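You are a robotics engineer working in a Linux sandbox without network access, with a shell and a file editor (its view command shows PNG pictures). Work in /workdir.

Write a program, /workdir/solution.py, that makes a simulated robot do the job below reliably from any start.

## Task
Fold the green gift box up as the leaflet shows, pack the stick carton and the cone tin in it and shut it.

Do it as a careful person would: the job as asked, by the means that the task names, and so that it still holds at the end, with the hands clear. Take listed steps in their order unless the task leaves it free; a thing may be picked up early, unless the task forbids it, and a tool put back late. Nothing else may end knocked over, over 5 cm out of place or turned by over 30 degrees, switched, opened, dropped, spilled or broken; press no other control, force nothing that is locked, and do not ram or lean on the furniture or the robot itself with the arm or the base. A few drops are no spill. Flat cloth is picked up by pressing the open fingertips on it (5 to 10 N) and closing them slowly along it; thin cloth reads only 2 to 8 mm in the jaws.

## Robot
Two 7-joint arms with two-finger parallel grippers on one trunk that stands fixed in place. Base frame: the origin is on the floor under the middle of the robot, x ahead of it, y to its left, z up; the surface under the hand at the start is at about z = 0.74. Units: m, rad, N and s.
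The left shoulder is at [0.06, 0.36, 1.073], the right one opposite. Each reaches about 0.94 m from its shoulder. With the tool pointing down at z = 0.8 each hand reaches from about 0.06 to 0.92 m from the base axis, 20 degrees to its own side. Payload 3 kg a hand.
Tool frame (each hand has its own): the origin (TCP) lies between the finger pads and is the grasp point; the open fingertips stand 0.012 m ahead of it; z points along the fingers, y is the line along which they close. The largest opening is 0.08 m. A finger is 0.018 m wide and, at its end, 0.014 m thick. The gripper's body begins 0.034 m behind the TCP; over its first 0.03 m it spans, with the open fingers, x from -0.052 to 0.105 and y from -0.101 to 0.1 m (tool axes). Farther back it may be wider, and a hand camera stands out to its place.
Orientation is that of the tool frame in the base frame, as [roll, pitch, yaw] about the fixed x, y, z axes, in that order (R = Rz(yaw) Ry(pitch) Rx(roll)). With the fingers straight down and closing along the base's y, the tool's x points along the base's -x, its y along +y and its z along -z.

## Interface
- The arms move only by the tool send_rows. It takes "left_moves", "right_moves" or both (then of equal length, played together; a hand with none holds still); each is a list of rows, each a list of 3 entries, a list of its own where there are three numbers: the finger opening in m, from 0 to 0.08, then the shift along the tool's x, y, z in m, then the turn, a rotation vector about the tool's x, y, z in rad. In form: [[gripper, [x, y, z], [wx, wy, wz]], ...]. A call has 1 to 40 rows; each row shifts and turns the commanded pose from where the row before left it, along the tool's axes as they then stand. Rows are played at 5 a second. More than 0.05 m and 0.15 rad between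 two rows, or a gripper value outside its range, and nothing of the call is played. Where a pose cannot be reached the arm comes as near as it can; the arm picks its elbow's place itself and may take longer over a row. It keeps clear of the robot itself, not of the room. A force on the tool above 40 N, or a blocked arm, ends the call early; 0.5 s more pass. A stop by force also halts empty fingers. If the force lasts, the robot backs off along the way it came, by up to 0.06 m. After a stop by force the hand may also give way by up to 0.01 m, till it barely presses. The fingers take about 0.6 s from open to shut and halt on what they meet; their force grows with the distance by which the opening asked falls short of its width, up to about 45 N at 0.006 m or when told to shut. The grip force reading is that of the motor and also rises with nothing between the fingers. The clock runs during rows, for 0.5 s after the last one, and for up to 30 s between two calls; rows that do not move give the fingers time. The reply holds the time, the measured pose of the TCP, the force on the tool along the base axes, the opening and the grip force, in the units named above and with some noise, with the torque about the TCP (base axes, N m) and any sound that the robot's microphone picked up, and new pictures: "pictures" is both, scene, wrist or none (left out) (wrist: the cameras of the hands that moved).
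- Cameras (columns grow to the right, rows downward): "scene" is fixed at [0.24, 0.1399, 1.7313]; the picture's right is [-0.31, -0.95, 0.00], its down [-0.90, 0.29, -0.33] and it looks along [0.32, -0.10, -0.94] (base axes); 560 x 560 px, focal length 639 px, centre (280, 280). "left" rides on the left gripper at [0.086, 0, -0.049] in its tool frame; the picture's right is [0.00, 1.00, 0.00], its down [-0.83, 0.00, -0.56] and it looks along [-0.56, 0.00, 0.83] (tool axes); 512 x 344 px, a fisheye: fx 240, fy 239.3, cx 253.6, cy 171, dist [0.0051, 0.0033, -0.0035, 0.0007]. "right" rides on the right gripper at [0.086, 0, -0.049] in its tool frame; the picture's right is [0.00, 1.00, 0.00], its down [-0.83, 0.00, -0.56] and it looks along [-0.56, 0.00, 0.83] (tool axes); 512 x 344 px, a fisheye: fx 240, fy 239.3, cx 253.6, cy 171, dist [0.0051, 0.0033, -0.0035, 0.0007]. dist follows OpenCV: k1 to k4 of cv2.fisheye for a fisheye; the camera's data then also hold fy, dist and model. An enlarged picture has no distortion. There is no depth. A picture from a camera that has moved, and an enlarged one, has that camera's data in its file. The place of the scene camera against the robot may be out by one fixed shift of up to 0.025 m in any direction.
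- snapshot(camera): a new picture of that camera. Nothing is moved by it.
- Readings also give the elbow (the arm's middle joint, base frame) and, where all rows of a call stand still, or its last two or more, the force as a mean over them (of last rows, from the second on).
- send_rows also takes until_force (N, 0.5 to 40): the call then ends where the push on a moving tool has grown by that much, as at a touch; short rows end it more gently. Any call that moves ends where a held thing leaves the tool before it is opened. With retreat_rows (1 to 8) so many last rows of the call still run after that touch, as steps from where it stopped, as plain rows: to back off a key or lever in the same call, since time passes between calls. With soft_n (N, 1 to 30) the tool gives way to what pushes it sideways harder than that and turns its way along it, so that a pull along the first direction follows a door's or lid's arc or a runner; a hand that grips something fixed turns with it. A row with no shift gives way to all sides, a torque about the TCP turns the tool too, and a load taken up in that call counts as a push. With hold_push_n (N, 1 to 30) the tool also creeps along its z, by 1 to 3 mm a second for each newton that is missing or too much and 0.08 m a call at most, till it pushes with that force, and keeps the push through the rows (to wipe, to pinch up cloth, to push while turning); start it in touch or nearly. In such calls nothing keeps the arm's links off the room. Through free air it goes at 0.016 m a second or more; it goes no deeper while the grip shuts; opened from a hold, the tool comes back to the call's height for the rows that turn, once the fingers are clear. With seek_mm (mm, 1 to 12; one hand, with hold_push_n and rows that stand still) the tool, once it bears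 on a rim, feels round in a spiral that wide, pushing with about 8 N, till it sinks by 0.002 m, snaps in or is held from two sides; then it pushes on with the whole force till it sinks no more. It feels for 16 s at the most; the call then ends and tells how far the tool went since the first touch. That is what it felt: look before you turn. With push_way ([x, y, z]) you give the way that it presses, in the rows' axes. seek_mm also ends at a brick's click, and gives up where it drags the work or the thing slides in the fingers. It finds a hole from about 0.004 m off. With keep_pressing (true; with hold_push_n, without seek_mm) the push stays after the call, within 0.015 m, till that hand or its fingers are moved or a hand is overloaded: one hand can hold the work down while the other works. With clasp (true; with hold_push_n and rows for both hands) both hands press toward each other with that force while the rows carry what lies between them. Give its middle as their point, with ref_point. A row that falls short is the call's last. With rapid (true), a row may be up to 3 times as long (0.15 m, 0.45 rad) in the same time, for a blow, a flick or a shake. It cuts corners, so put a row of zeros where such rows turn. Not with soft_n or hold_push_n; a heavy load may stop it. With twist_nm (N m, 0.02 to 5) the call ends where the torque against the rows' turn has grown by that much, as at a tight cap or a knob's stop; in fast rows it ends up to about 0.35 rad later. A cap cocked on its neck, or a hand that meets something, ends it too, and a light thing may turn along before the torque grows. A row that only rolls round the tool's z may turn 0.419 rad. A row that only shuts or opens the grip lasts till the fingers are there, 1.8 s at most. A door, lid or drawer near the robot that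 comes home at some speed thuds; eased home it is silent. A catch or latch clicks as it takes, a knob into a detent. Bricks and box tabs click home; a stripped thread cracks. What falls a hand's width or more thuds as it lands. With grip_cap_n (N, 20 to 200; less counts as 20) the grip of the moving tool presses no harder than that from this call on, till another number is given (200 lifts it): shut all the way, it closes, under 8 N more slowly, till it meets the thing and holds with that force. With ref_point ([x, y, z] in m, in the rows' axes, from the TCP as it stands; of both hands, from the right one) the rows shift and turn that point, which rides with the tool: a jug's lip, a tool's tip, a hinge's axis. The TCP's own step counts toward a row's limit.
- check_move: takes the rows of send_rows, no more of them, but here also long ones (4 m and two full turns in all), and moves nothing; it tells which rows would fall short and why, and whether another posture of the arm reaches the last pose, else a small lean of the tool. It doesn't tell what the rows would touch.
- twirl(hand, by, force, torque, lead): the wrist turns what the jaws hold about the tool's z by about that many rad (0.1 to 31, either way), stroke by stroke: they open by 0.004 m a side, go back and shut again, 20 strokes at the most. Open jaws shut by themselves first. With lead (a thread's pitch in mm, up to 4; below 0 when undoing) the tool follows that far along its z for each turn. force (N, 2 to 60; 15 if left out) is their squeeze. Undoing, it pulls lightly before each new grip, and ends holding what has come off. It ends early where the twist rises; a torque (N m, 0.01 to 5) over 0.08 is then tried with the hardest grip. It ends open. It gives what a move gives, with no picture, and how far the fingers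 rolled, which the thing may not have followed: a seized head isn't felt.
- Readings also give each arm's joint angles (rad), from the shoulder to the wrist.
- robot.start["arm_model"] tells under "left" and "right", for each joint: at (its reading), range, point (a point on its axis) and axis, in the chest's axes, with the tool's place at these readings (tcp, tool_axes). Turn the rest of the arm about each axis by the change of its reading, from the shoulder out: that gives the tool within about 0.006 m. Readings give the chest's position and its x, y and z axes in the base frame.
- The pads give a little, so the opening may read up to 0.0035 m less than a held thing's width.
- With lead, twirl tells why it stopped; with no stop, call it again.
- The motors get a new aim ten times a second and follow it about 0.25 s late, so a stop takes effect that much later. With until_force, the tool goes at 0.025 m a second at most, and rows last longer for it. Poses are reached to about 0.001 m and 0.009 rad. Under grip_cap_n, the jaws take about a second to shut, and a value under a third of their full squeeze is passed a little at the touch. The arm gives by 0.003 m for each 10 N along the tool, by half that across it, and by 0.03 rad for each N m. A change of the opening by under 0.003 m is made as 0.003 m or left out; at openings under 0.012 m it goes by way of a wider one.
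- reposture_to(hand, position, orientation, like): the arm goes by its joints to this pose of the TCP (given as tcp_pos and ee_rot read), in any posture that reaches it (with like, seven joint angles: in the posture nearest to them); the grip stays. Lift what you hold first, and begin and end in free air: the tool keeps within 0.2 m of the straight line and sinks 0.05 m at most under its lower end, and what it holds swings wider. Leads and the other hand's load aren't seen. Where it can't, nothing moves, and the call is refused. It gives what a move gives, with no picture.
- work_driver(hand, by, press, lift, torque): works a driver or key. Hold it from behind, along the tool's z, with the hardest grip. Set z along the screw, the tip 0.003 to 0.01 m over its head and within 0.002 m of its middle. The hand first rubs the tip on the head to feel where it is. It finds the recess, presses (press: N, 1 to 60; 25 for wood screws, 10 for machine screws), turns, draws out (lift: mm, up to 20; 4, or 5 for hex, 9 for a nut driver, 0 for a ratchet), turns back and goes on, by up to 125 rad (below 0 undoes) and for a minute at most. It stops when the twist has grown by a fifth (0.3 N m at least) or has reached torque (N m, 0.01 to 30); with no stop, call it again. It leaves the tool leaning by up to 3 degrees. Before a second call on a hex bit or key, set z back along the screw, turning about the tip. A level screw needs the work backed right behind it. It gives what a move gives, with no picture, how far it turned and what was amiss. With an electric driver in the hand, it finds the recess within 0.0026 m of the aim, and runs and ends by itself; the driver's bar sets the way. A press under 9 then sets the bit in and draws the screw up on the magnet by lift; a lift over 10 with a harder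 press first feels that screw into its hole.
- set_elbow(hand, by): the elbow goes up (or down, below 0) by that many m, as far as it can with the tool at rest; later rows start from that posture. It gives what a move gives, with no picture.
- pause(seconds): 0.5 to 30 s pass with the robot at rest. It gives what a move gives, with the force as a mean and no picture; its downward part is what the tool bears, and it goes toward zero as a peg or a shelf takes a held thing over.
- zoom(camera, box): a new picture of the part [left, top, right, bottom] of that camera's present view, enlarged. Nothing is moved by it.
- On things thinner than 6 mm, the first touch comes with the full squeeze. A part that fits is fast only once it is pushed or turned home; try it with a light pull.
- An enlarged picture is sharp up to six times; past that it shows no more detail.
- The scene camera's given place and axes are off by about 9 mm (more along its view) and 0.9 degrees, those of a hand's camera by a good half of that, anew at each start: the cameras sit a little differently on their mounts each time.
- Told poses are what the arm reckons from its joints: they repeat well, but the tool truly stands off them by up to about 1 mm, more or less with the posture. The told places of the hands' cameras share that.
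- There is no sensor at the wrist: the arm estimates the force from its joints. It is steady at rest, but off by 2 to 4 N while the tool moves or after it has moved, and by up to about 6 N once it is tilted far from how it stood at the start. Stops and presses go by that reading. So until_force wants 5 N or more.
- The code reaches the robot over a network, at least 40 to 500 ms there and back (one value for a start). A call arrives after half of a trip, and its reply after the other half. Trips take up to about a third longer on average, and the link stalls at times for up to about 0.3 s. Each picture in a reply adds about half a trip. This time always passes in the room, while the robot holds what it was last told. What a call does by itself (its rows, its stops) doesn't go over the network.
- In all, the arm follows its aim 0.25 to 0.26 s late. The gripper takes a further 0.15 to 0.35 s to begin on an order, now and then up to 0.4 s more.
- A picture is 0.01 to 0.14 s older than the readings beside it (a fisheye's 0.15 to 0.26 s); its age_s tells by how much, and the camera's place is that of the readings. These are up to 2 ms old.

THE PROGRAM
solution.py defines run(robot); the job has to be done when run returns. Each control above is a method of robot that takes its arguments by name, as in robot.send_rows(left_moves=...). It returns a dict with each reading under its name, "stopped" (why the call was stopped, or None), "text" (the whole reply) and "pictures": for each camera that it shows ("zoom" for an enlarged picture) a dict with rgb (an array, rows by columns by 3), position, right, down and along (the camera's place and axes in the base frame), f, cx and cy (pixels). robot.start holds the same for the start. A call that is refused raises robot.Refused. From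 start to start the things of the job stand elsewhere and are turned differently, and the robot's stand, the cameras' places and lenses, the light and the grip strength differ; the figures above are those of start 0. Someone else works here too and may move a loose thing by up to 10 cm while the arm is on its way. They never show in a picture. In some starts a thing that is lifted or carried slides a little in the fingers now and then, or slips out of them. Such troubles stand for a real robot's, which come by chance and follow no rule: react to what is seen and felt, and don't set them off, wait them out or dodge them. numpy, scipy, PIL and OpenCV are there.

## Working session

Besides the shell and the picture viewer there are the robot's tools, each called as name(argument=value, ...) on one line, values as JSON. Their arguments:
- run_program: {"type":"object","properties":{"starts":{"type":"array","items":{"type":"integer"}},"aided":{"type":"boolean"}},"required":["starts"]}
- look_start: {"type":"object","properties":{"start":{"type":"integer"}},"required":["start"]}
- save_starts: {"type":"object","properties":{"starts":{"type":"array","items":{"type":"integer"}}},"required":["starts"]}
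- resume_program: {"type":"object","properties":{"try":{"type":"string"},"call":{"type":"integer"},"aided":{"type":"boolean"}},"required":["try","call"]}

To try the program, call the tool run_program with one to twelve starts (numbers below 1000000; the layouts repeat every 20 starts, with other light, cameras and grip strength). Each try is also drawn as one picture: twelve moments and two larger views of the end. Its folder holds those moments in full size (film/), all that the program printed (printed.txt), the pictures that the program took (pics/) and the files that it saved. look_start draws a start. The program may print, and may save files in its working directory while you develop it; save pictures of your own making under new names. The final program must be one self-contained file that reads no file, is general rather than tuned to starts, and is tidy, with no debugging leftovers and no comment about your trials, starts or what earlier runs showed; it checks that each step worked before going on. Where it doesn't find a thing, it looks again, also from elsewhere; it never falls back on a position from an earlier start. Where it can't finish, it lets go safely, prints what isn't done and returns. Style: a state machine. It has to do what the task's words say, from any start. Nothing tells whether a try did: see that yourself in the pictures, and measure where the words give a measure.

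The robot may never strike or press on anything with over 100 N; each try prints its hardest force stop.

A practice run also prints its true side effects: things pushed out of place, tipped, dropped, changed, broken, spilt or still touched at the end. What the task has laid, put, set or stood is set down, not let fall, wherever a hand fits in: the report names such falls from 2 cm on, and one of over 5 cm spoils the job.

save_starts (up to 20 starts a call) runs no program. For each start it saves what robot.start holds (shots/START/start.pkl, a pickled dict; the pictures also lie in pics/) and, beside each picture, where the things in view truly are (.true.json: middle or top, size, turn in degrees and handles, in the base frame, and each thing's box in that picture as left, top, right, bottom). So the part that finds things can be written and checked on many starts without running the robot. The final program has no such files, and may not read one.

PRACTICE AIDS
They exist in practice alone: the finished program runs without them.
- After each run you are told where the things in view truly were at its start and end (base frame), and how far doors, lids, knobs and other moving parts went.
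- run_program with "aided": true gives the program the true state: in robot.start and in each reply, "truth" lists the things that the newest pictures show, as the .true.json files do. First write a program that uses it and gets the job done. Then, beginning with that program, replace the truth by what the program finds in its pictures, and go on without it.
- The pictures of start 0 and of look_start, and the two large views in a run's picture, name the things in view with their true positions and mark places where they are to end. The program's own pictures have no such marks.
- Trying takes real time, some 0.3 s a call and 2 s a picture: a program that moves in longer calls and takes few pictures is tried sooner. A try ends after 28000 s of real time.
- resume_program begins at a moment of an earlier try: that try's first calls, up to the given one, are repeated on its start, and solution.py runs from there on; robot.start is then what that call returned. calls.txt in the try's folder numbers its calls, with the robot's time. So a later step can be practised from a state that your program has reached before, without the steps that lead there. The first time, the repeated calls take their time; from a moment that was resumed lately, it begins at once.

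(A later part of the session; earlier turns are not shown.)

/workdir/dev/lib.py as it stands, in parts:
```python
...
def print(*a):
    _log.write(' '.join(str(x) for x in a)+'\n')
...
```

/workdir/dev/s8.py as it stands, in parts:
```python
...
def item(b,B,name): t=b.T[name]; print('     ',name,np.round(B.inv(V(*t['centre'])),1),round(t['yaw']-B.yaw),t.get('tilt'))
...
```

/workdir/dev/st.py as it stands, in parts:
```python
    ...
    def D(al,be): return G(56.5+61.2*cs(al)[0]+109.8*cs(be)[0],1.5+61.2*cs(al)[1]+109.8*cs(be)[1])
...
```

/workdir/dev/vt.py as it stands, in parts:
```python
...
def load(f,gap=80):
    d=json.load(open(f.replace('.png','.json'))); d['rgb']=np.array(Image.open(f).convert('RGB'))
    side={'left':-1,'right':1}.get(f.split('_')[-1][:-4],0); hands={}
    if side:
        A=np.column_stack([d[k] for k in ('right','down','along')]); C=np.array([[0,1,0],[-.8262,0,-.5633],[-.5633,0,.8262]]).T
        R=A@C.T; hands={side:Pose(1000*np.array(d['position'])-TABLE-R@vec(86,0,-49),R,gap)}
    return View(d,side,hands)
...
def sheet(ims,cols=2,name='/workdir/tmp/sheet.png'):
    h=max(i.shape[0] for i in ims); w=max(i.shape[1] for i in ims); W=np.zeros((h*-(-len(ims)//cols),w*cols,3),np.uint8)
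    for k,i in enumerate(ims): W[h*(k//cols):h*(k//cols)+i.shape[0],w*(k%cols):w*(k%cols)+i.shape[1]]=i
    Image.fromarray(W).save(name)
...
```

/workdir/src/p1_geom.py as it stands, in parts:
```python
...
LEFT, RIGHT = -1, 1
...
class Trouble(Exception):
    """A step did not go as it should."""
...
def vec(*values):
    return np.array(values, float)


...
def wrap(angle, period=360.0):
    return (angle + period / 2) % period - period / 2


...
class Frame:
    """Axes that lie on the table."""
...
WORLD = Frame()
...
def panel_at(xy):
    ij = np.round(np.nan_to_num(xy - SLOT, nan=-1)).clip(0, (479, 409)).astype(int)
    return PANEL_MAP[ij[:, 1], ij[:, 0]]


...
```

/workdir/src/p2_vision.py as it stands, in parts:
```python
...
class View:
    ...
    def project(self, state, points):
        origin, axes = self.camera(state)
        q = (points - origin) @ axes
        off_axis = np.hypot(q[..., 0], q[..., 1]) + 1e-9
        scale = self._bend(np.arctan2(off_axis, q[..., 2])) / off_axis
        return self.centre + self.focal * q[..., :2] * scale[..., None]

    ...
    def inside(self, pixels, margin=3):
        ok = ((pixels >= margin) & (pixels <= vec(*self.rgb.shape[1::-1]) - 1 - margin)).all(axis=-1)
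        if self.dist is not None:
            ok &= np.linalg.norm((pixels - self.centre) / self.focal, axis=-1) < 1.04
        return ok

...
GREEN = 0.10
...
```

View /workdir/tmp/sheet.png

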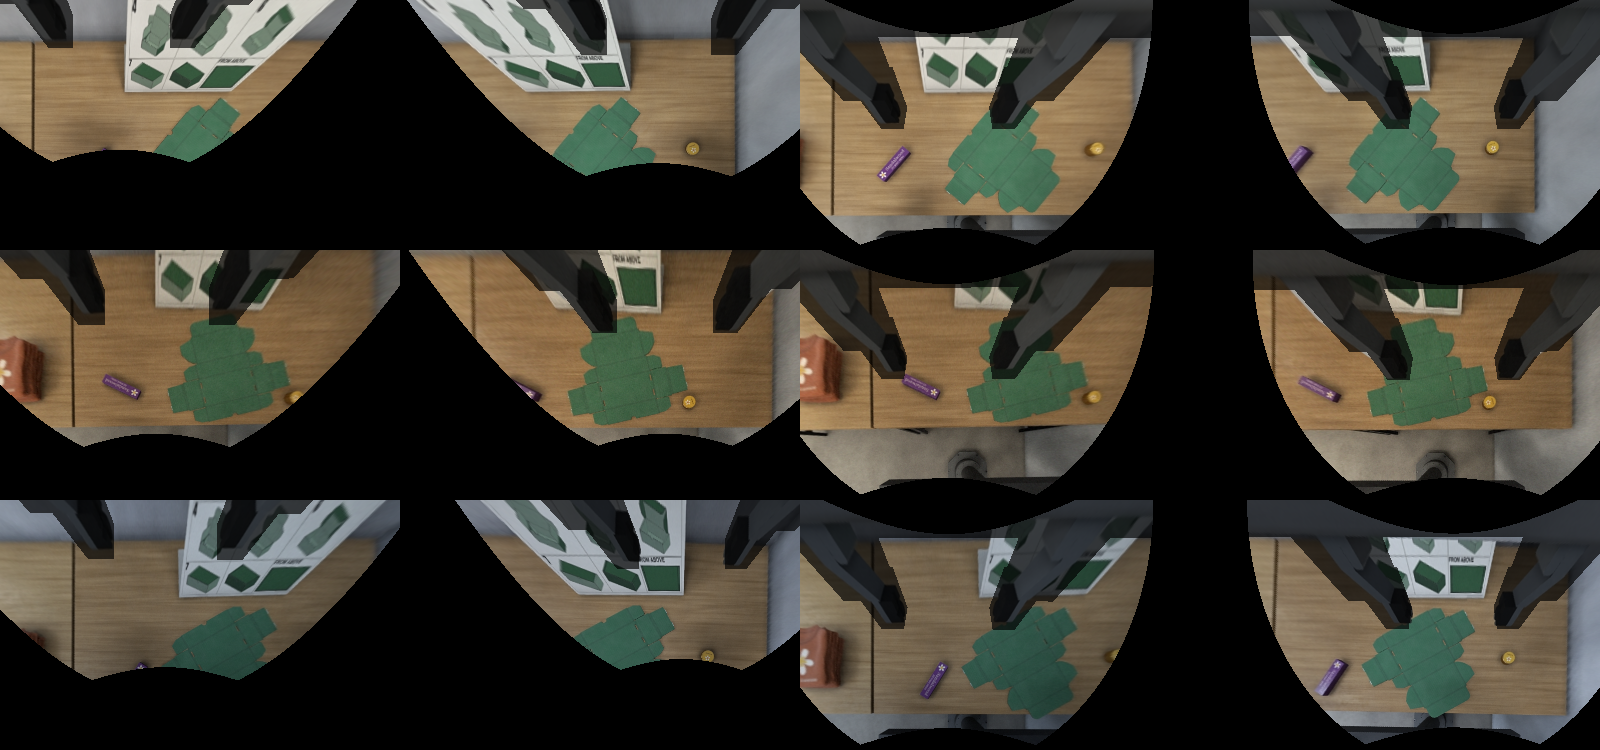

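```bash
cd /workdir; cat > src/p2b_things.py <<'E'
CELL = 3
GRID = np.dstack([*np.mgrid[99:1100:CELL, -801:800:CELL], np.zeros((334, 534))]).astype(float)

Item = namedtuple("Item", "name side length width")
CARTON, TIN = Item("stick carton", LEFT, 150.0, 36.0), Item("cone tin", RIGHT, 50.0, 50.0)
ITEM_HEIGHT = 18.0
Sighting = namedtuple("Sighting", "frame whole distance")
Desk = namedtuple("Desk", "edge foot middle bare")


def top_view(view, state, height):
    """A picture laid out on the table's grid, and the cells that it shows."""
    points = GRID + (0, 0, height)
    pixels = view.project(state, points)
    image = cv2.remap(cv2.GaussianBlur(view.rgb, (0, 0), 0.7), pixels.astype(np.float32), None, cv2.INTER_LINEAR)
    shown = view.inside(pixels) & (np.linalg.norm(points - view.origin, axis=2) < 3.2 * view.origin[2])
    hidden = view.hidden(state, points[::2, ::2].reshape(-1, 3)).reshape(points[::2, ::2].shape[:2])
    return image + 1, shown & ~np.kron(hidden, np.ones((2, 2), bool)) & (image.max(axis=2) > 14)


def grown(mask, radius):
    """A mask of the grid made wider by a radius, or narrower by a negative one."""
    if radius < 0:
        return ~grown(~mask, -radius)
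    return cv2.distanceTransform((~mask).astype(np.uint8), cv2.DIST_L2, 5) * CELL <= radius


def footprint(frame, low, high):
    """The cells under a rectangle given in a frame's axes."""
    local = frame.local(GRID)[..., :2]
    return ((local >= low) & (local <= high)).all(axis=2)


def colour_shares(image, shown):
    """How warm and how yellow each cell is, beside the wood that fills most of the view."""
    r, g, b = cv2.split(image)
    warm, yellow = (r - b) / (r + b), (g - b) / (g + b)
    wood = shown & (r > 1.05 * g) & (g > b)
    if wood.sum() < 200:
        return warm - 0.35, yellow - 0.22, wood
    wood &= warm >= np.percentile(warm[wood], 50)
    return warm - np.median(warm[wood]), yellow - np.median(yellow[wood]), wood


def sight_item(view, state, item, region, floor=0.0):
    """Where a view shows an item within a region of the grid, or None."""
    image, shown = top_view(view, state, floor + ITEM_HEIGHT / 2)
    r, g, b = cv2.split(image)
    if item is CARTON:
        seeds = (b > 1.25 * g) & (r > 1.1 * g) & (b > 0.85 * r)
        body = ((b - g) / (r + g + b) > -0.03) & (r > 0.95 * g) & grown(seeds & shown, 20)
    else:
        yellow = colour_shares(image, shown)[1]
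        seeds, body = (yellow > 0.2) & (r > g), (yellow > 0.12) & (r > g)
    body = cv2.morphologyEx((body & shown & region).astype(np.uint8), cv2.MORPH_CLOSE, np.ones((3, 3)))
    count, labels = cv2.connectedComponents(body)
    votes = np.bincount(labels[seeds & shown], minlength=count + 1)[1:]
    if votes.max() * CELL ** 2 < 350:
        return None
    blob = labels == 1 + np.argmax(votes)
    centre, size, yaw = cv2.minAreaRect(GRID[blob][:, :2].astype(np.float32))
    distance = np.linalg.norm(vec(*centre, 0) - view.origin)
    slack = ITEM_HEIGHT * np.linalg.norm(centre - view.origin[:2]) / view.origin[2] + 8
    excess = np.sort(size) + CELL - (item.width, item.length)
    if excess.max() > slack + 25:
        return None
    whole = excess.min() > -7 and excess.max() < slack and not (grown(blob, 5) & ~shown).any()
    return Sighting(Frame(*centre, wrap(yaw + 90 * (size[1] > size[0]), 180)), whole, distance)


def best_sighting(views, state, item, region, floor=0.0):
    sightings = [s for s in (sight_item(v, state, item, region, floor) for v in views) if s]
    return min(sightings, key=lambda s: (not s.whole, s.distance), default=None)


def map_desk(views, state):
    """The table's front edge, the leaflet's foot and middle, and the wood that lies bare."""
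    seen, wood, pale = np.zeros((3, *GRID.shape[:2]))
    for view in views:
        image, shown = top_view(view, state, 0)
        warm = colour_shares(image, shown)[0]
        r, g, b = cv2.split(image)
        plain = shown & ((g - np.maximum(r, b)) / (g + 12) < GREEN / 2)
        seen += shown
        wood += plain & (warm > -0.14)
        pale += plain & (warm < -0.18)
    card = grown(panel_at(Frame(state["x"], state["y"], state["yaw"]).local(GRID).reshape(-1, 3)[:, :2])
                 .reshape(seen.shape) >= 0, 12)
    bare, other = (wood > 0.5 * seen) & ~card, (pale > 0.5 * seen) & ~card
    xs, ys = GRID[:, 0, 0], GRID[0, :, 1]

    def step_up(mask, span, columns, depth):
        """The x within a span at which a mask sets in most clearly, and how clearly."""
        rows = mask[:, columns].sum(axis=1)
        rise = [rows[i:i + depth].mean() - rows[i - depth:i].mean() if span[0] < x < span[1] else 0
                for i, x in enumerate(xs)]
        return xs[np.argmax(rise)], max(rise) * CELL

    edge, width = step_up(1.0 * bare - other, (140, 480), abs(ys) < 450, 6)
    if width < 250:
        raise Trouble("the table's edge was not seen")
    foot, width = step_up(1.0 * other - bare, (edge + 350, min(edge + 580, 1050)), abs(ys) < 380, 4)
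    strip = other[(xs > foot) & (xs < foot + 15)].any(axis=0) & (abs(ys) < 420)
    if width < 200 or not strip.any():
        raise Trouble("the leaflet was not seen")
    return Desk(edge, foot, np.mean(np.percentile(ys[strip], (2, 98))), (wood > 0.5 * seen) | card)


E
cat > dev/v4.py <<'E'
exec(open('/workdir/dev/vt.py').read())
def truth(i):
    T={t['name']:t for f in glob.glob(f'/workdir/shots/{i}/pics/*.true.json') for t in json.load(open(f))['things']}; return T
ims=[]
for run,T in (('079_start2',(499.9,33.4,140.09)),('079_start7',(545.9,-105.4,-77.44)),('079_start16',(509.8,-69.3,120.17))):
    fs=sorted(f for f in glob.glob(f'/workdir/runs/{run}/pics/*t.png')); vs=[load(f) for f in fs][:10]; st=dict(zip(('x','y','yaw'),T))
    t=time.time(); D=map_desk(vs[:4],st); print(run,D[:3],time.time()-t); D=map_desk(vs,st); print(run,D[:3],time.time()-t); ims.append(np.dstack([D.bare[::-1,::-1]*255]*3))
    TT=truth(int(run.split('start')[1])); reg=footprint(WORLD,(D.edge-20,D.middle-600),(D.foot,D.middle+620))
    for it in (CARTON,TIN):
        print(' ',it.name,TT[it.name]['centre'],TT[it.name]['yaw'])
        for v in vs:
            s=sight_item(v,st,it,reg)
            if s: print('     ',v.side,s.frame.o[:2]-1000*vec(*TT[it.name]['centre'][:2]),round(wrap(s.frame.yaw-TT[it.name]['yaw'],180),1),s.whole,round(s.distance))
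sheet(ims,3)
E
python3 dev/v4.py
```

```text
079_start2 (np.float64(243.0), np.float64(735.0), np.float64(94.5)) 0.4134864807128906
079_start2 (np.float64(249.0), np.float64(738.0), np.float64(94.5)) 1.3697490692138672
  stick carton [0.448, 0.418, 0.749] -41.0
      -1 [-5.92  3.43] -0.4 True 442
      1 [ 19.09 -27.07] 1.5 False 718
      -1 [ 26.51 -20.12] -0.6 False 496
      1 [-4.69  6.53] 0.9 True 530
      1 [ 21.96 -27.96] 0.4 False 487
  cone tin [0.503, -0.359, 0.749] 111.0
      1 [ 4.15 -5.05] -39.4 True 369
      -1 [-1.7 -3.1] 5.6 True 703
      1 [ 3.25 -3.25] 24.0 True 437
      -1 [4. 5.] -21.0 False 550
      -1 [ 5.06 -9.45] -27.3 True 450
      -1 [-1.4 -2.2] 5.6 True 454
      1 [-5.3 17.6] -84.4 False 408
      1 [ 5.2 -4.9] 5.6 True 459
079_start7 (np.float64(393.0), np.float64(867.0), np.float64(-31.499999999999986)) 0.29764676094055176
079_start7 (np.float64(396.0), np.float64(864.0), np.float64(-34.500000000000014)) 1.09078049659729
  stick carton [0.551, 0.315, 0.749] 63.0
      -1 [ 0.4 -2.7] 0.4 True 399
      1 [-13.22 -27.88] -2.7 False 645
      -1 [-0.8  0.9] 0.4 False 444
      1 [-10.7  -2.4] 0.4 True 673
      -1 [-24.2 -44.4] 0.4 False 465
      -1 [-15.5 -28.5] 0.4 False 453
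      1 [-20.  -64.5] -63.0 False 554
      1 [8.3  0.01] -1.1 True 513
      1 [-17.9 -27.3] 0.4 False 455
  cone tin [0.494, -0.349, 0.749] 19.0
      -1 [19.92 -5.85] -67.4 False 643
      1 [-4.25 -2.75] -64.0 True 344
      -1 [13.15 -0.95] 89.4 True 695
      1 [-5.  -3.5] -19.0 True 427
      -1 [ 5.2 -2.9] 52.6 True 492
      -1 [ 7.  -3.5] 71.0 True 361
      1 [ 5.73 -3.15] 37.3 True 408
      1 [-3.5 -2. ] 71.0 True 358
079_start16 (np.float64(246.0), np.float64(720.0), np.float64(-126.00000000000003)) 0.29052066802978516
079_start16 (np.float64(246.0), np.float64(714.0), np.float64(-124.50000000000001)) 0.9936528205871582
  stick carton [0.38, 0.267, 0.749] 148.0
      -1 [ 61.03 -30.21] -49.9 False 358
      -1 [-1.16 -3.15] -0.0 True 379
      1 [ 8.13 -2.18] -2.5 False 605
      -1 [-4.7  6.6] 5.4 False 476
      -1 [ 19.34 -19.71] -0.3 False 430
      1 [ 20.75 -11.43] -0.2 False 563
      1 [ 15.78 -11.87] 1.0 False 477
      1 [ 26.15 -17.77] -1.7 False 432
  cone tin [0.474, -0.43, 0.749] 76.0
      1 [3. 7.] 14.0 False 304
      -1 [5.11 3.12] 75.4 False 752
      1 [-7.5  4. ] 14.0 True 449
      -1 [-3.  1.] 14.0 True 539
      -1 [0.3 9.4] -4.4 True 428
      -1 [-0.31 -4.28] 37.2 True 436
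      1 [-8.4  8.8] -4.4 True 407
      1 [-9.96 14.73] 37.2 True 418<string>:25: RuntimeWarning: overflow encountered in multiply
```

```bash
cd /workdir; sed -i 's/cv2.DIST_L2, 5) \* CELL <= radius/cv2.DIST_L2, 5) <= radius \/ CELL/' src/p2b_things.py; cat > dev/v5.py <<'E'
exec(open('/workdir/dev/vt.py').read())
import pickle
def truth(i):
    return {t['name']:t for f in glob.glob(f'/workdir/shots/{i}/pics/*.true.json') for t in json.load(open(f))['things']}
out={}
for i in range(20):
    T=truth(i); vs=[load(f'/workdir/shots/{i}/pics/000_{k}.png') for k in ('left','right','scene')]; b=T['green gift box']; st={'x':b['centre'][0]*1000,'y':b['centre'][1]*1000,'yaw':b['yaw']}
    try: D=map_desk(vs,st)[:3]
    except Trouble as e: D=(0,0,0); print(e)
    g=lambda n:(round(T[n]['centre'][0]*1000),round(T[n]['centre'][1]*1000),T[n]['yaw']) if n in T else None
    out[i]=dict(st=st,desk=[float(d) for d in D],carton=g('stick carton'),tin=g('cone tin'))
    print(i,vec(*D),'box',vec(*st.values()),'phi',wrap(st['yaw']+90),g('stick carton'),g('cone tin'))
json.dump(out,open('/workdir/tmp/layouts.json','w'))
E
python3 dev/v5.py; cat dev/clr.py dev/kin.py | head -120
```

```text
0 [285.  783.  -88.5] box [414. -53. -83.] phi 7.0 (612, 272, -105.0) (666, -220, -170.0)
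1 [339.  831.   46.5] box [ 554. -129.   35.] phi 125.0 (483, 324, 51.0) (446, -395, 155.0)
2 [228. 735.  96.] box [500.  33. 140.] phi -130.0 (448, 418, -41.0) (503, -359, 111.0)
3 [237.  723.  -52.5] box [414.  24. -93.] phi -3.0 (451, 382, -108.0) (603, -231, 101.0)
4 [228.  738.  -67.5] box [448. -44. -95.] phi -5.0 (468, 299, -74.0) (533, -411, -62.0)
5 [405. 846. 168.] box [ 585.   51. -142.] phi -52.0 (651, 311, 130.0) (581, -338, -66.0)
6 [240.  744.   55.5] box [430. 113. -69.] phi 21.0 (503, 465, 117.0) (462, -271, -82.0)
7 [402. 870. -39.] box [ 546. -105.  -77.] phi 13.0 (551, 315, 63.0) (494, -349, 19.0)
8 [351.  822.  -22.5] box [ 482.   50. -115.] phi -25.0 (523, 372, 153.0) (552, -260, 114.0)
9 [ 228.  720. -120.] box [ 423. -116. -109.] phi -19.0 (471, 230, 50.0) (399, -418, 125.0)
10 [ 288.  777. -144.] box [ 526.  -97. -135.] phi -45.0 (601, 264, -117.0) (615, -505, -34.0)
11 [336.  825.  -58.5] box [476.  71. -64.] phi 26.0 (465, 429, 138.0) (542, -269, -58.0)
12 [348.  831.  112.5] box [ 530.   49. -117.] phi -27.0 (635, 422, 115.0) (503, -269, 147.0)
13 [312.  846.  -79.5] box [ 492. -102.  146.] phi -124.0 (449, 282, -154.0) (638, -348, -173.0)
14 [285. 768. -51.] box [441. -44. -78.] phi 12.0 (500, 287, 75.0) (465, -462, -121.0)
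15 [333. 804. 132.] box [448.  72. -85.] phi 5.0 (540, 356, -57.0) (543, -303, 52.0)
16 [ 249.  720. -129.] box [510. -69. 120.] phi -150.0 (380, 267, 148.0) (474, -430, 76.0)
17 [228. 714. 108.] box [418.  87. -81.] phi 9.0 (469, 408, 10.0) (505, -207, -129.0)
the leaflet was not seen
18 [0. 0. 0.] box [ 416. -195. -105.] phi -15.0 (537, 167, 62.0) (482, -538, -1.0)
19 [ 255.   717.  -184.5] box [ 400. -112.  -92.] phi -2.0 (492, 246, 118.0) (500, -445, -162.0)
import numpy as np, os, sys
os.chdir('/workdir/tmp')
for f in ('lib.py','lib2.py','model.py','st.py','s2.py'): exec(open('/workdir/dev/'+f).read())
import builtins; print=builtins.print
def _samples(P,step=3.):
    P=np.array(P,float); out=[]
    for a,c in zip(P,np.roll(P,-1,0)):
        n=max(1,int(np.linalg.norm(c-a)/step)); out+=[a+(c-a)*i/n for i in range(n)]
    lo,hi=P.min(0),P.max(0); C=P.astype(np.float32)
    out+=[V(x,y) for x in np.arange(lo[0],hi[0],5) for y in np.arange(lo[1],hi[1],5) if cv2.pointPolygonTest(C,(float(x),float(y)),False)>0]
    return np.c_[np.array(out),np.full(len(out),1.5)]
SAMP={k:_samples(v[3]) for k,v in PANELS.items()}
def cloud(ang): return {k:SAMP[k]@R.T+t for k,(R,t) in placed(ang).items()}
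def boxes(w):
    h=w/2; o={'body':(-19.5,19.5,-101,101,-110,-34),'nub':(-52,-28,-16,16,-85,-43),'cam':(76,106,-14,14,-80,-46),'grip':(-24,24,-88,88,-158,-110)}
    for s,n in ((1,'+'),(-1,'-')):
        a=sorted((s*h,s*(h+14))); o['tip'+n]=(-9,9,a[0],a[1],-6,12)
        a=sorted((s*(h+8),s*(h+19))); o['mid'+n]=(-10,10,a[0],a[1],-20,-6)
        a=sorted((s*(h+5),s*(h+24))); o['up'+n]=(-10.5,10.5,a[0],a[1],-34,-20)
    return o
def caps(P,h,B):
    p,R=B.inv(P[0]),B.R.T@P[1]; sh=R.T@(B.inv(V(0.06,-0.36*SG[h],1.073))-p); d=V(sh[0],sh[1],0); d/=np.linalg.norm(d)
    j=V(0,0,-207)+88*d
    return {'stalk':(V(22,0,-92),V(80,0,-68),7),'wrist':(V(0,0,-150),V(0,0,-250),47),'j6':(j,j+V(0,0,-5),62)}
def sdf(P,h,B,pts):
    p,R=B.inv(P[0]),B.R.T@P[1]; q=(pts-p)@R; o={}
    for k,b in boxes((P[2] or 0)*1000).items():
        b=np.array(b).reshape(3,2); d=np.abs(q-b.mean(1))-(b[:,1]-b[:,0])/2
        o[k]=(np.linalg.norm(np.maximum(d,0),axis=1)+np.minimum(d.max(1),0)).min()
    for k,(a,c,r) in caps(P,h,B).items():
        t=np.clip((q-a)@(c-a)/((c-a)@(c-a)),0,1); o[k]=(np.linalg.norm(q-a-t[:,None]*(c-a),axis=1)-r).min()
    return o
_sph=np.random.default_rng(0).normal(size=(150,3)); _sph/=np.linalg.norm(_sph,axis=1)[:,None]
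_hp={}
def handpts(P,h,B):
    p,R=B.inv(P[0]),B.R.T@P[1]; w=round((P[2] or 0)*1000)
    if w not in _hp:
        o={}
        for k,b in boxes(w).items():
            g=[np.linspace(b[2*i],b[2*i+1],max(2,int((b[2*i+1]-b[2*i])/7)+1)) for i in range(3)]
            G=np.stack(np.meshgrid(*g),-1).reshape(-1,3); m=np.zeros(len(G),bool)
            for i in range(3): m|=(G[:,i]==b[2*i])|(G[:,i]==b[2*i+1])
            o[k]=G[m]
        _hp[w]=o
    o=dict(_hp[w])
    for k,(a,c,r) in caps(P,h,B).items(): o[k]=np.concatenate([a+(c-a)*t+r*_sph for t in (0,.5,1)])
    return {k:v@R.T+p for k,v in o.items()}
def clear(B,ang,hands,lim=10,skip=(),extra=None):
    C=cloud(ang); out=[]
    if extra: C.update(extra)
    for h,P in hands.items():
        for k,pts in C.items():
            for part,d in sdf(P,h,B,pts).items():
                d-=1.5
                if d<lim and not any((k==a or a=='*') and part.startswith(c) for a,c in skip): out.append((d,f'{h[0]}.{part}/{k}'))
        for part,pts in handpts(P,h,B).items():
            if pts[:,2].min()<lim and part[:3] not in('tip',): out.append((pts[:,2].min(),f'{h[0]}.{part}/table'))
    if len(hands)==2:
        for k,pts in handpts(hands['left'],'left',B).items():
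            for part,d in sdf(hands['right'],'right',B,pts).items():
                if d<lim+(25 if k in('wrist','j6') and part in('wrist','j6') else 0): out.append((d,f'l.{k}/r.{part}'))
    return sorted(out)
def pc(tag,*a,n=6,**k): print(tag,' '.join(f'{s}={d:.0f}' for d,s in clear(*a,**k)[:n]))
def draw(B,ang,hands,S=1.1,size=460):
    ims=[]
    for A in (np.array([[1,0,0],[0,-1,0]]),np.array([[1,0,0],[0,0,-1]]),np.array([[0,1,0],[0,0,-1]])):
        im=np.full((size*3//4,size,3),255,np.uint8); c=V(size/2,size*0.4 if A[1,1] else size*0.72)
        for h,P in hands.items():
            for k,pts in handpts(P,h,B).items():
                cv2.polylines(im,[cv2.convexHull((pts@A.T*S+c).astype(np.int32))],True,(200,0,0) if h=='left' else (0,0,220),1)
        for k,(R,t) in placed(ang).items():
            q=np.c_[np.array(PANELS[k][3]),np.full(len(PANELS[k][3]),1.5)]@R.T+t
            cv2.polylines(im,[(q@A.T*S+c).astype(np.int32)],True,(0,130,0),1,cv2.LINE_AA)
        ims.append(im)
    return np.hstack(ims)
B0=Frame((0.385,0.0),-90)
import numpy as np, pickle
from scipy.spatial.transform import Rotation as Rot
S=pickle.load(open('/workdir/shots/3/start.pkl','rb')); AM=S['arm_model']; CH=np.array([0,0,1.073])
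def fk(h,q):
    m=AM[h]; R=np.eye(3); t=np.zeros(3); P=[]; A=[]
    for i in range(7):
        p=R@np.array(m['point'][i])+t; a=R@np.array(m['axis'][i]); P.append(p+CH); A.append(a)
        Q=Rot.from_rotvec(a*(q[i]-m['at'][i])).as_matrix(); R=Q@R; t=Q@(t-p)+p
    return R@np.array(m['tcp'])+t+CH, R@np.array(m['tool_axes']).T, np.array(P), np.array(A)
def ik(h,p,R,q0,n=60,pull=0.0,qn=None):
    q=np.array(q0,float)
    for _ in range(n):
        c,Q,P,A=fk(h,q); e=np.r_[p-c,0.3*Rot.from_matrix(R@Q.T).as_rotvec()]
        J=np.vstack([np.cross(A,c-P).T,0.3*A.T]); Ji=J.T@np.linalg.inv(J@J.T+1e-5*np.eye(6)); d=Ji@e
        if qn is not None: d+=pull*(np.eye(7)-Ji@J)@(np.array(qn)-q)
        q+=d*min(1,0.2/max(1e-9,np.abs(d).max()))
        if np.abs(d).max()<1e-4: break
    return q,np.linalg.norm(e)
if __name__=='__main__':
    np.set_printoptions(precision=2,suppress=True)
    for q in ([0.6,0.4,0.1,2.6,1.4,0.1,-2.3],[2.4,-0.7,-2.3,2.6,-1.5,0.3,-0.1]):
        c,Q,P,A=fk('left',q); print(c,P[3],P[5],P[6])
```

```bash
cd /workdir; grep -h -E "^NOTE|^repost" runs/*/log.txt | sed -E 's/[0-9]+\.[0-9]+/#/g; s/\[[^]]*\]//g; s/row [0-9]+/row N/g; s/[0-9]+/N/g' | cut -c1-420 | sort | uniq -c | sort -rn | head -30; grep -h -B1 -A2 -E "^NOTE.*limit" runs/0[3-7]*/log.txt | cut -c1-330 | head -40
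```

```text
     22 repost   
     21 NOTE stopped in row N (left hand): the force on the tool passed its limit at N N (the readings are from after the stop); the commanded pose is now the measured one
     15 NOTE stopped in row N (right hand): the force on the tool passed its limit at N N (the readings are from after the stop); the commanded pose is now the measured one
      5 NOTE stopped in row N (left hand): the force on the tool passed its limit at N N (the readings are from after the stop); the commanded pose is now the measured one // stopped in row N (left hand): the force on the tool passed its limit at N N (the readings are from after the stop); the commanded pose is now the measured one
      3 NOTE right hand out of reach, approached as far as the arm can: row N (row N: the arm would meet the robot's body; short by # m and # rad)
      3 NOTE right hand out of reach, approached as far as the arm can: row N (row N: the arm would meet the other arm; short by # m and # rad)
      3 NOTE left hand out of reach, approached as far as the arm can: row N (row N: the arm would meet the other arm; short by # m and # rad)
      3 NOTE heard: click, click
      2 NOTE stops so far: N, the hardest at N N
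      2 NOTE right hand out of reach, approached as far as the arm can: row N (row N: joint N, N at its end (N is at the shoulder); short by # m and # rad)
      1 NOTE the right forearm leant on something, up to N N | hardest press of base, trunk or arm so far: N N | stopped in row N (right hand): the arm was blocked (forearm on something outside); the commanded pose is now the measured one
      1 NOTE stops so far: N, the hardest at N N | stopped in row N (right hand): the force on the tool passed its limit at N N (the readings are from after the stop); the commanded pose is now the measured one
      1 NOTE stopped in row N (right hand): the held thing left the tool; the commanded pose is now the measured one
      1 NOTE right hand out of reach, approached as far as the arm can: row N (row N: the arm would meet the other arm; short by # m and # rad) | the left forearm leant on something, up to N N
      1 NOTE right hand out of reach, approached as far as the arm can: row N (row N: the arm is stretched; short by # m and # rad)
 up 90 t 132.6 fw 88.2 bw 0.1 tilt 0 e [-0.   -0.06  0.95] F [-0.5  0.4 -0.6]
NOTE stopped in row 12 (left hand): the force on the tool passed its limit at 47 N (the readings are from after the stop); the commanded pose is now the measured one
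[ABORT] t=136.3 l: e=[0. 0. 0.] a=0.0 F=[ 0.2 -0.1  5.5] w=26.1 r: e=[0. 0. 0.] a=0.0 F=[-3.   0.4  4.2] w=69.8
[abort] t=136.3 l: e=[0. 0. 0.] a=0.0 F=[ 0.2 -0.1  5.5] w=26.1 r: e=[0. 0. 0.] a=0.0 F=[-3.   0.4  4.2] w=69.8
--
edge z 0.0 e [ 1.0616 -4.2267  0.5   ] [-16.5   1.8   5.4]
NOTE stopped in row 10 (right hand): the force on the tool passed its limit at 40 N (the readings are from after the stop); the commanded pose is now the measured one
[ABORT] t=26.7 l: e=[0. 0. 0.] a=0.0 F=[-0.1  0.7 -0.5] w=26.1 r: e=[0. 0. 0.] a=0.0 F=[-2.8 -1.5  4.7] w=69.4
[abort] t=26.7 l: e=[0. 0. 0.] a=0.0 F=[-0.1  0.7 -0.5] w=26.1 r: e=[0. 0. 0.] a=0.0 F=[-2.8 -1.5  4.7] w=69.4
--
      bw=15 fw=37 | box [0. 2.] dyaw 0.0 z 0.741 tilt 0
NOTE stopped in row 2 (right hand): the force on the tool passed its limit at 40 N (the readings are from after the stop); the commanded pose is now the measured one
[ABORT] t=53.7 l: e=[0. 0. 0.] a=0.0 F=[0.1 1.5 0.9] w=26.1 r: e=[0. 0. 0.] a=0.0 F=[-0.7  1.5 -0.2] w=69.8
[abort] t=53.7 l: e=[0. 0. 0.] a=0.0 F=[0.1 1.5 0.9] w=26.1 r: e=[0. 0. 0.] a=0.0 F=[-0.7  1.5 -0.2] w=69.8
--
      bw=91 fw=79 rbe=36 | box [0.1 0.1] dyaw 0.1 z 0.741 tilt 0
NOTE stopped in row 8 (left hand): the force on the tool passed its limit at 40 N (the readings are from after the stop); the commanded pose is now the measured one
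[ABORT] t=127.8 l: e=[0. 0. 0.] a=0.0 F=[-0.9  0.5 -0.6] w=71.8 r: e=[0. 0. 0.] a=0.0 F=[ 2.5  2.2 -1.5] w=0.0
[abort] t=127.8 l: e=[0. 0. 0.] a=0.0 F=[-0.9  0.5 -0.6] w=71.8 r: e=[0. 0. 0.] a=0.0 F=[ 2.5  2.2 -1.5] w=0.0
--
      bw=71 fw=95 rbe=74 rfe=21 | box [ 0.1 -0.5] dyaw 0.1 z 0.741 tilt 0
NOTE stopped in row 7 (left hand): the force on the tool passed its limit at 40 N (the readings are from after the stop); the commanded pose is now the measured one
[ABORT] t=142.1 l: e=[0. 0. 0.] a=0.0 F=[ 3.   1.5 -0.5] w=71.8 r: e=[0. 0. 0.] a=0.0 F=[1.3 1.2 0. ] w=0.0
[abort] t=142.1 l: e=[0. 0. 0.] a=0.0 F=[ 3.   1.5 -0.5] w=71.8 r: e=[0. 0. 0.] a=0.0 F=[1.3 1.2 0. ] w=0.0
--
NOTE stopped in row 1 (left hand): the force on the tool passed its limit at 40 N (the readings are from after the stop); the commanded pose is now the measured one
[ABORT] t=7.6 l: e=[0. 0. 0.] a=0.0 F=[ 0.6 -1.1  2.9] w=0.8 r: e=[0. 0. 0.] a=0.0 F=[-0.3  0.5  0.3] w=80.0 ey=-0.32
[abort] t=7.6 l: e=[0. 0. 0.] a=0.0 F=[ 0.6 -1.1  2.9] w=0.8 r: e=[0. 0. 0.] a=0.0 F=[-0.3  0.5  0.3] w=80.0 ey=-0.32
--
      bw=14 fw=34 | box [-0.2  1. ] dyaw 0.0 z 0.741 tilt 0
NOTE stopped in row 5 (right hand): the force on the tool passed its limit at 40 N (the readings are from after the stop); the commanded pose is now the measured one
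[ABORT] t=75.0 l: e=[0. 0. 0.] a=0.0 F=[ 0.1  1.9 -0.4] w=26.1 r: e=[0. 0. 0.] a=0.0 F=[-1.2 -1.   3.8] w=69.4 ey=-0.22
[abort] t=75.0 l: e=[0. 0. 0.] a=0.0 F=[ 0.1  1.9 -0.4] w=26.1 r: e=[0. 0. 0.] a=0.0 F=[-1.2 -1.   3.8] w=69.4 ey=-0.22
--
[gripped] t=9.3 l: e=[-0.3  0.6  0.1] a=0.3 F=[-1.2  1.1  1.1] w=35.1 r: e=[0. 0. 0.] a=0.0 F=[-0.5  2.  -0.6] w=80.0 ey=-0.32
NOTE stopped in row 15 (left hand): the force on the tool passed its limit at 40 N (the readings are from after the stop); the commanded pose is now the measured one
[ABORT] t=21.1 l: e=[0. 0. 0.] a=0.0 F=[1.1 1.5 0.8] w=10.1 r: e=[0. 0. 0.] a=0.0 F=[-0.4 -0.2 -0.5] w=0.0 ey=-0.27
[abort] t=21.1 l: e=[0. 0. 0.] a=0.0 F=[1.1 1.5 0.8] w=10.1 r: e=[0. 0. 0.] a=0.0 F=[-0.4 -0.2 -0.5] w=0.0 ey=-0.27
--
      bw=27 fw=87 lfe=-13 llw=-6 lid=139 rlw=-6 | box [-0.4 -4.2] dyaw -0.5 z 0.741 tilt 0
```

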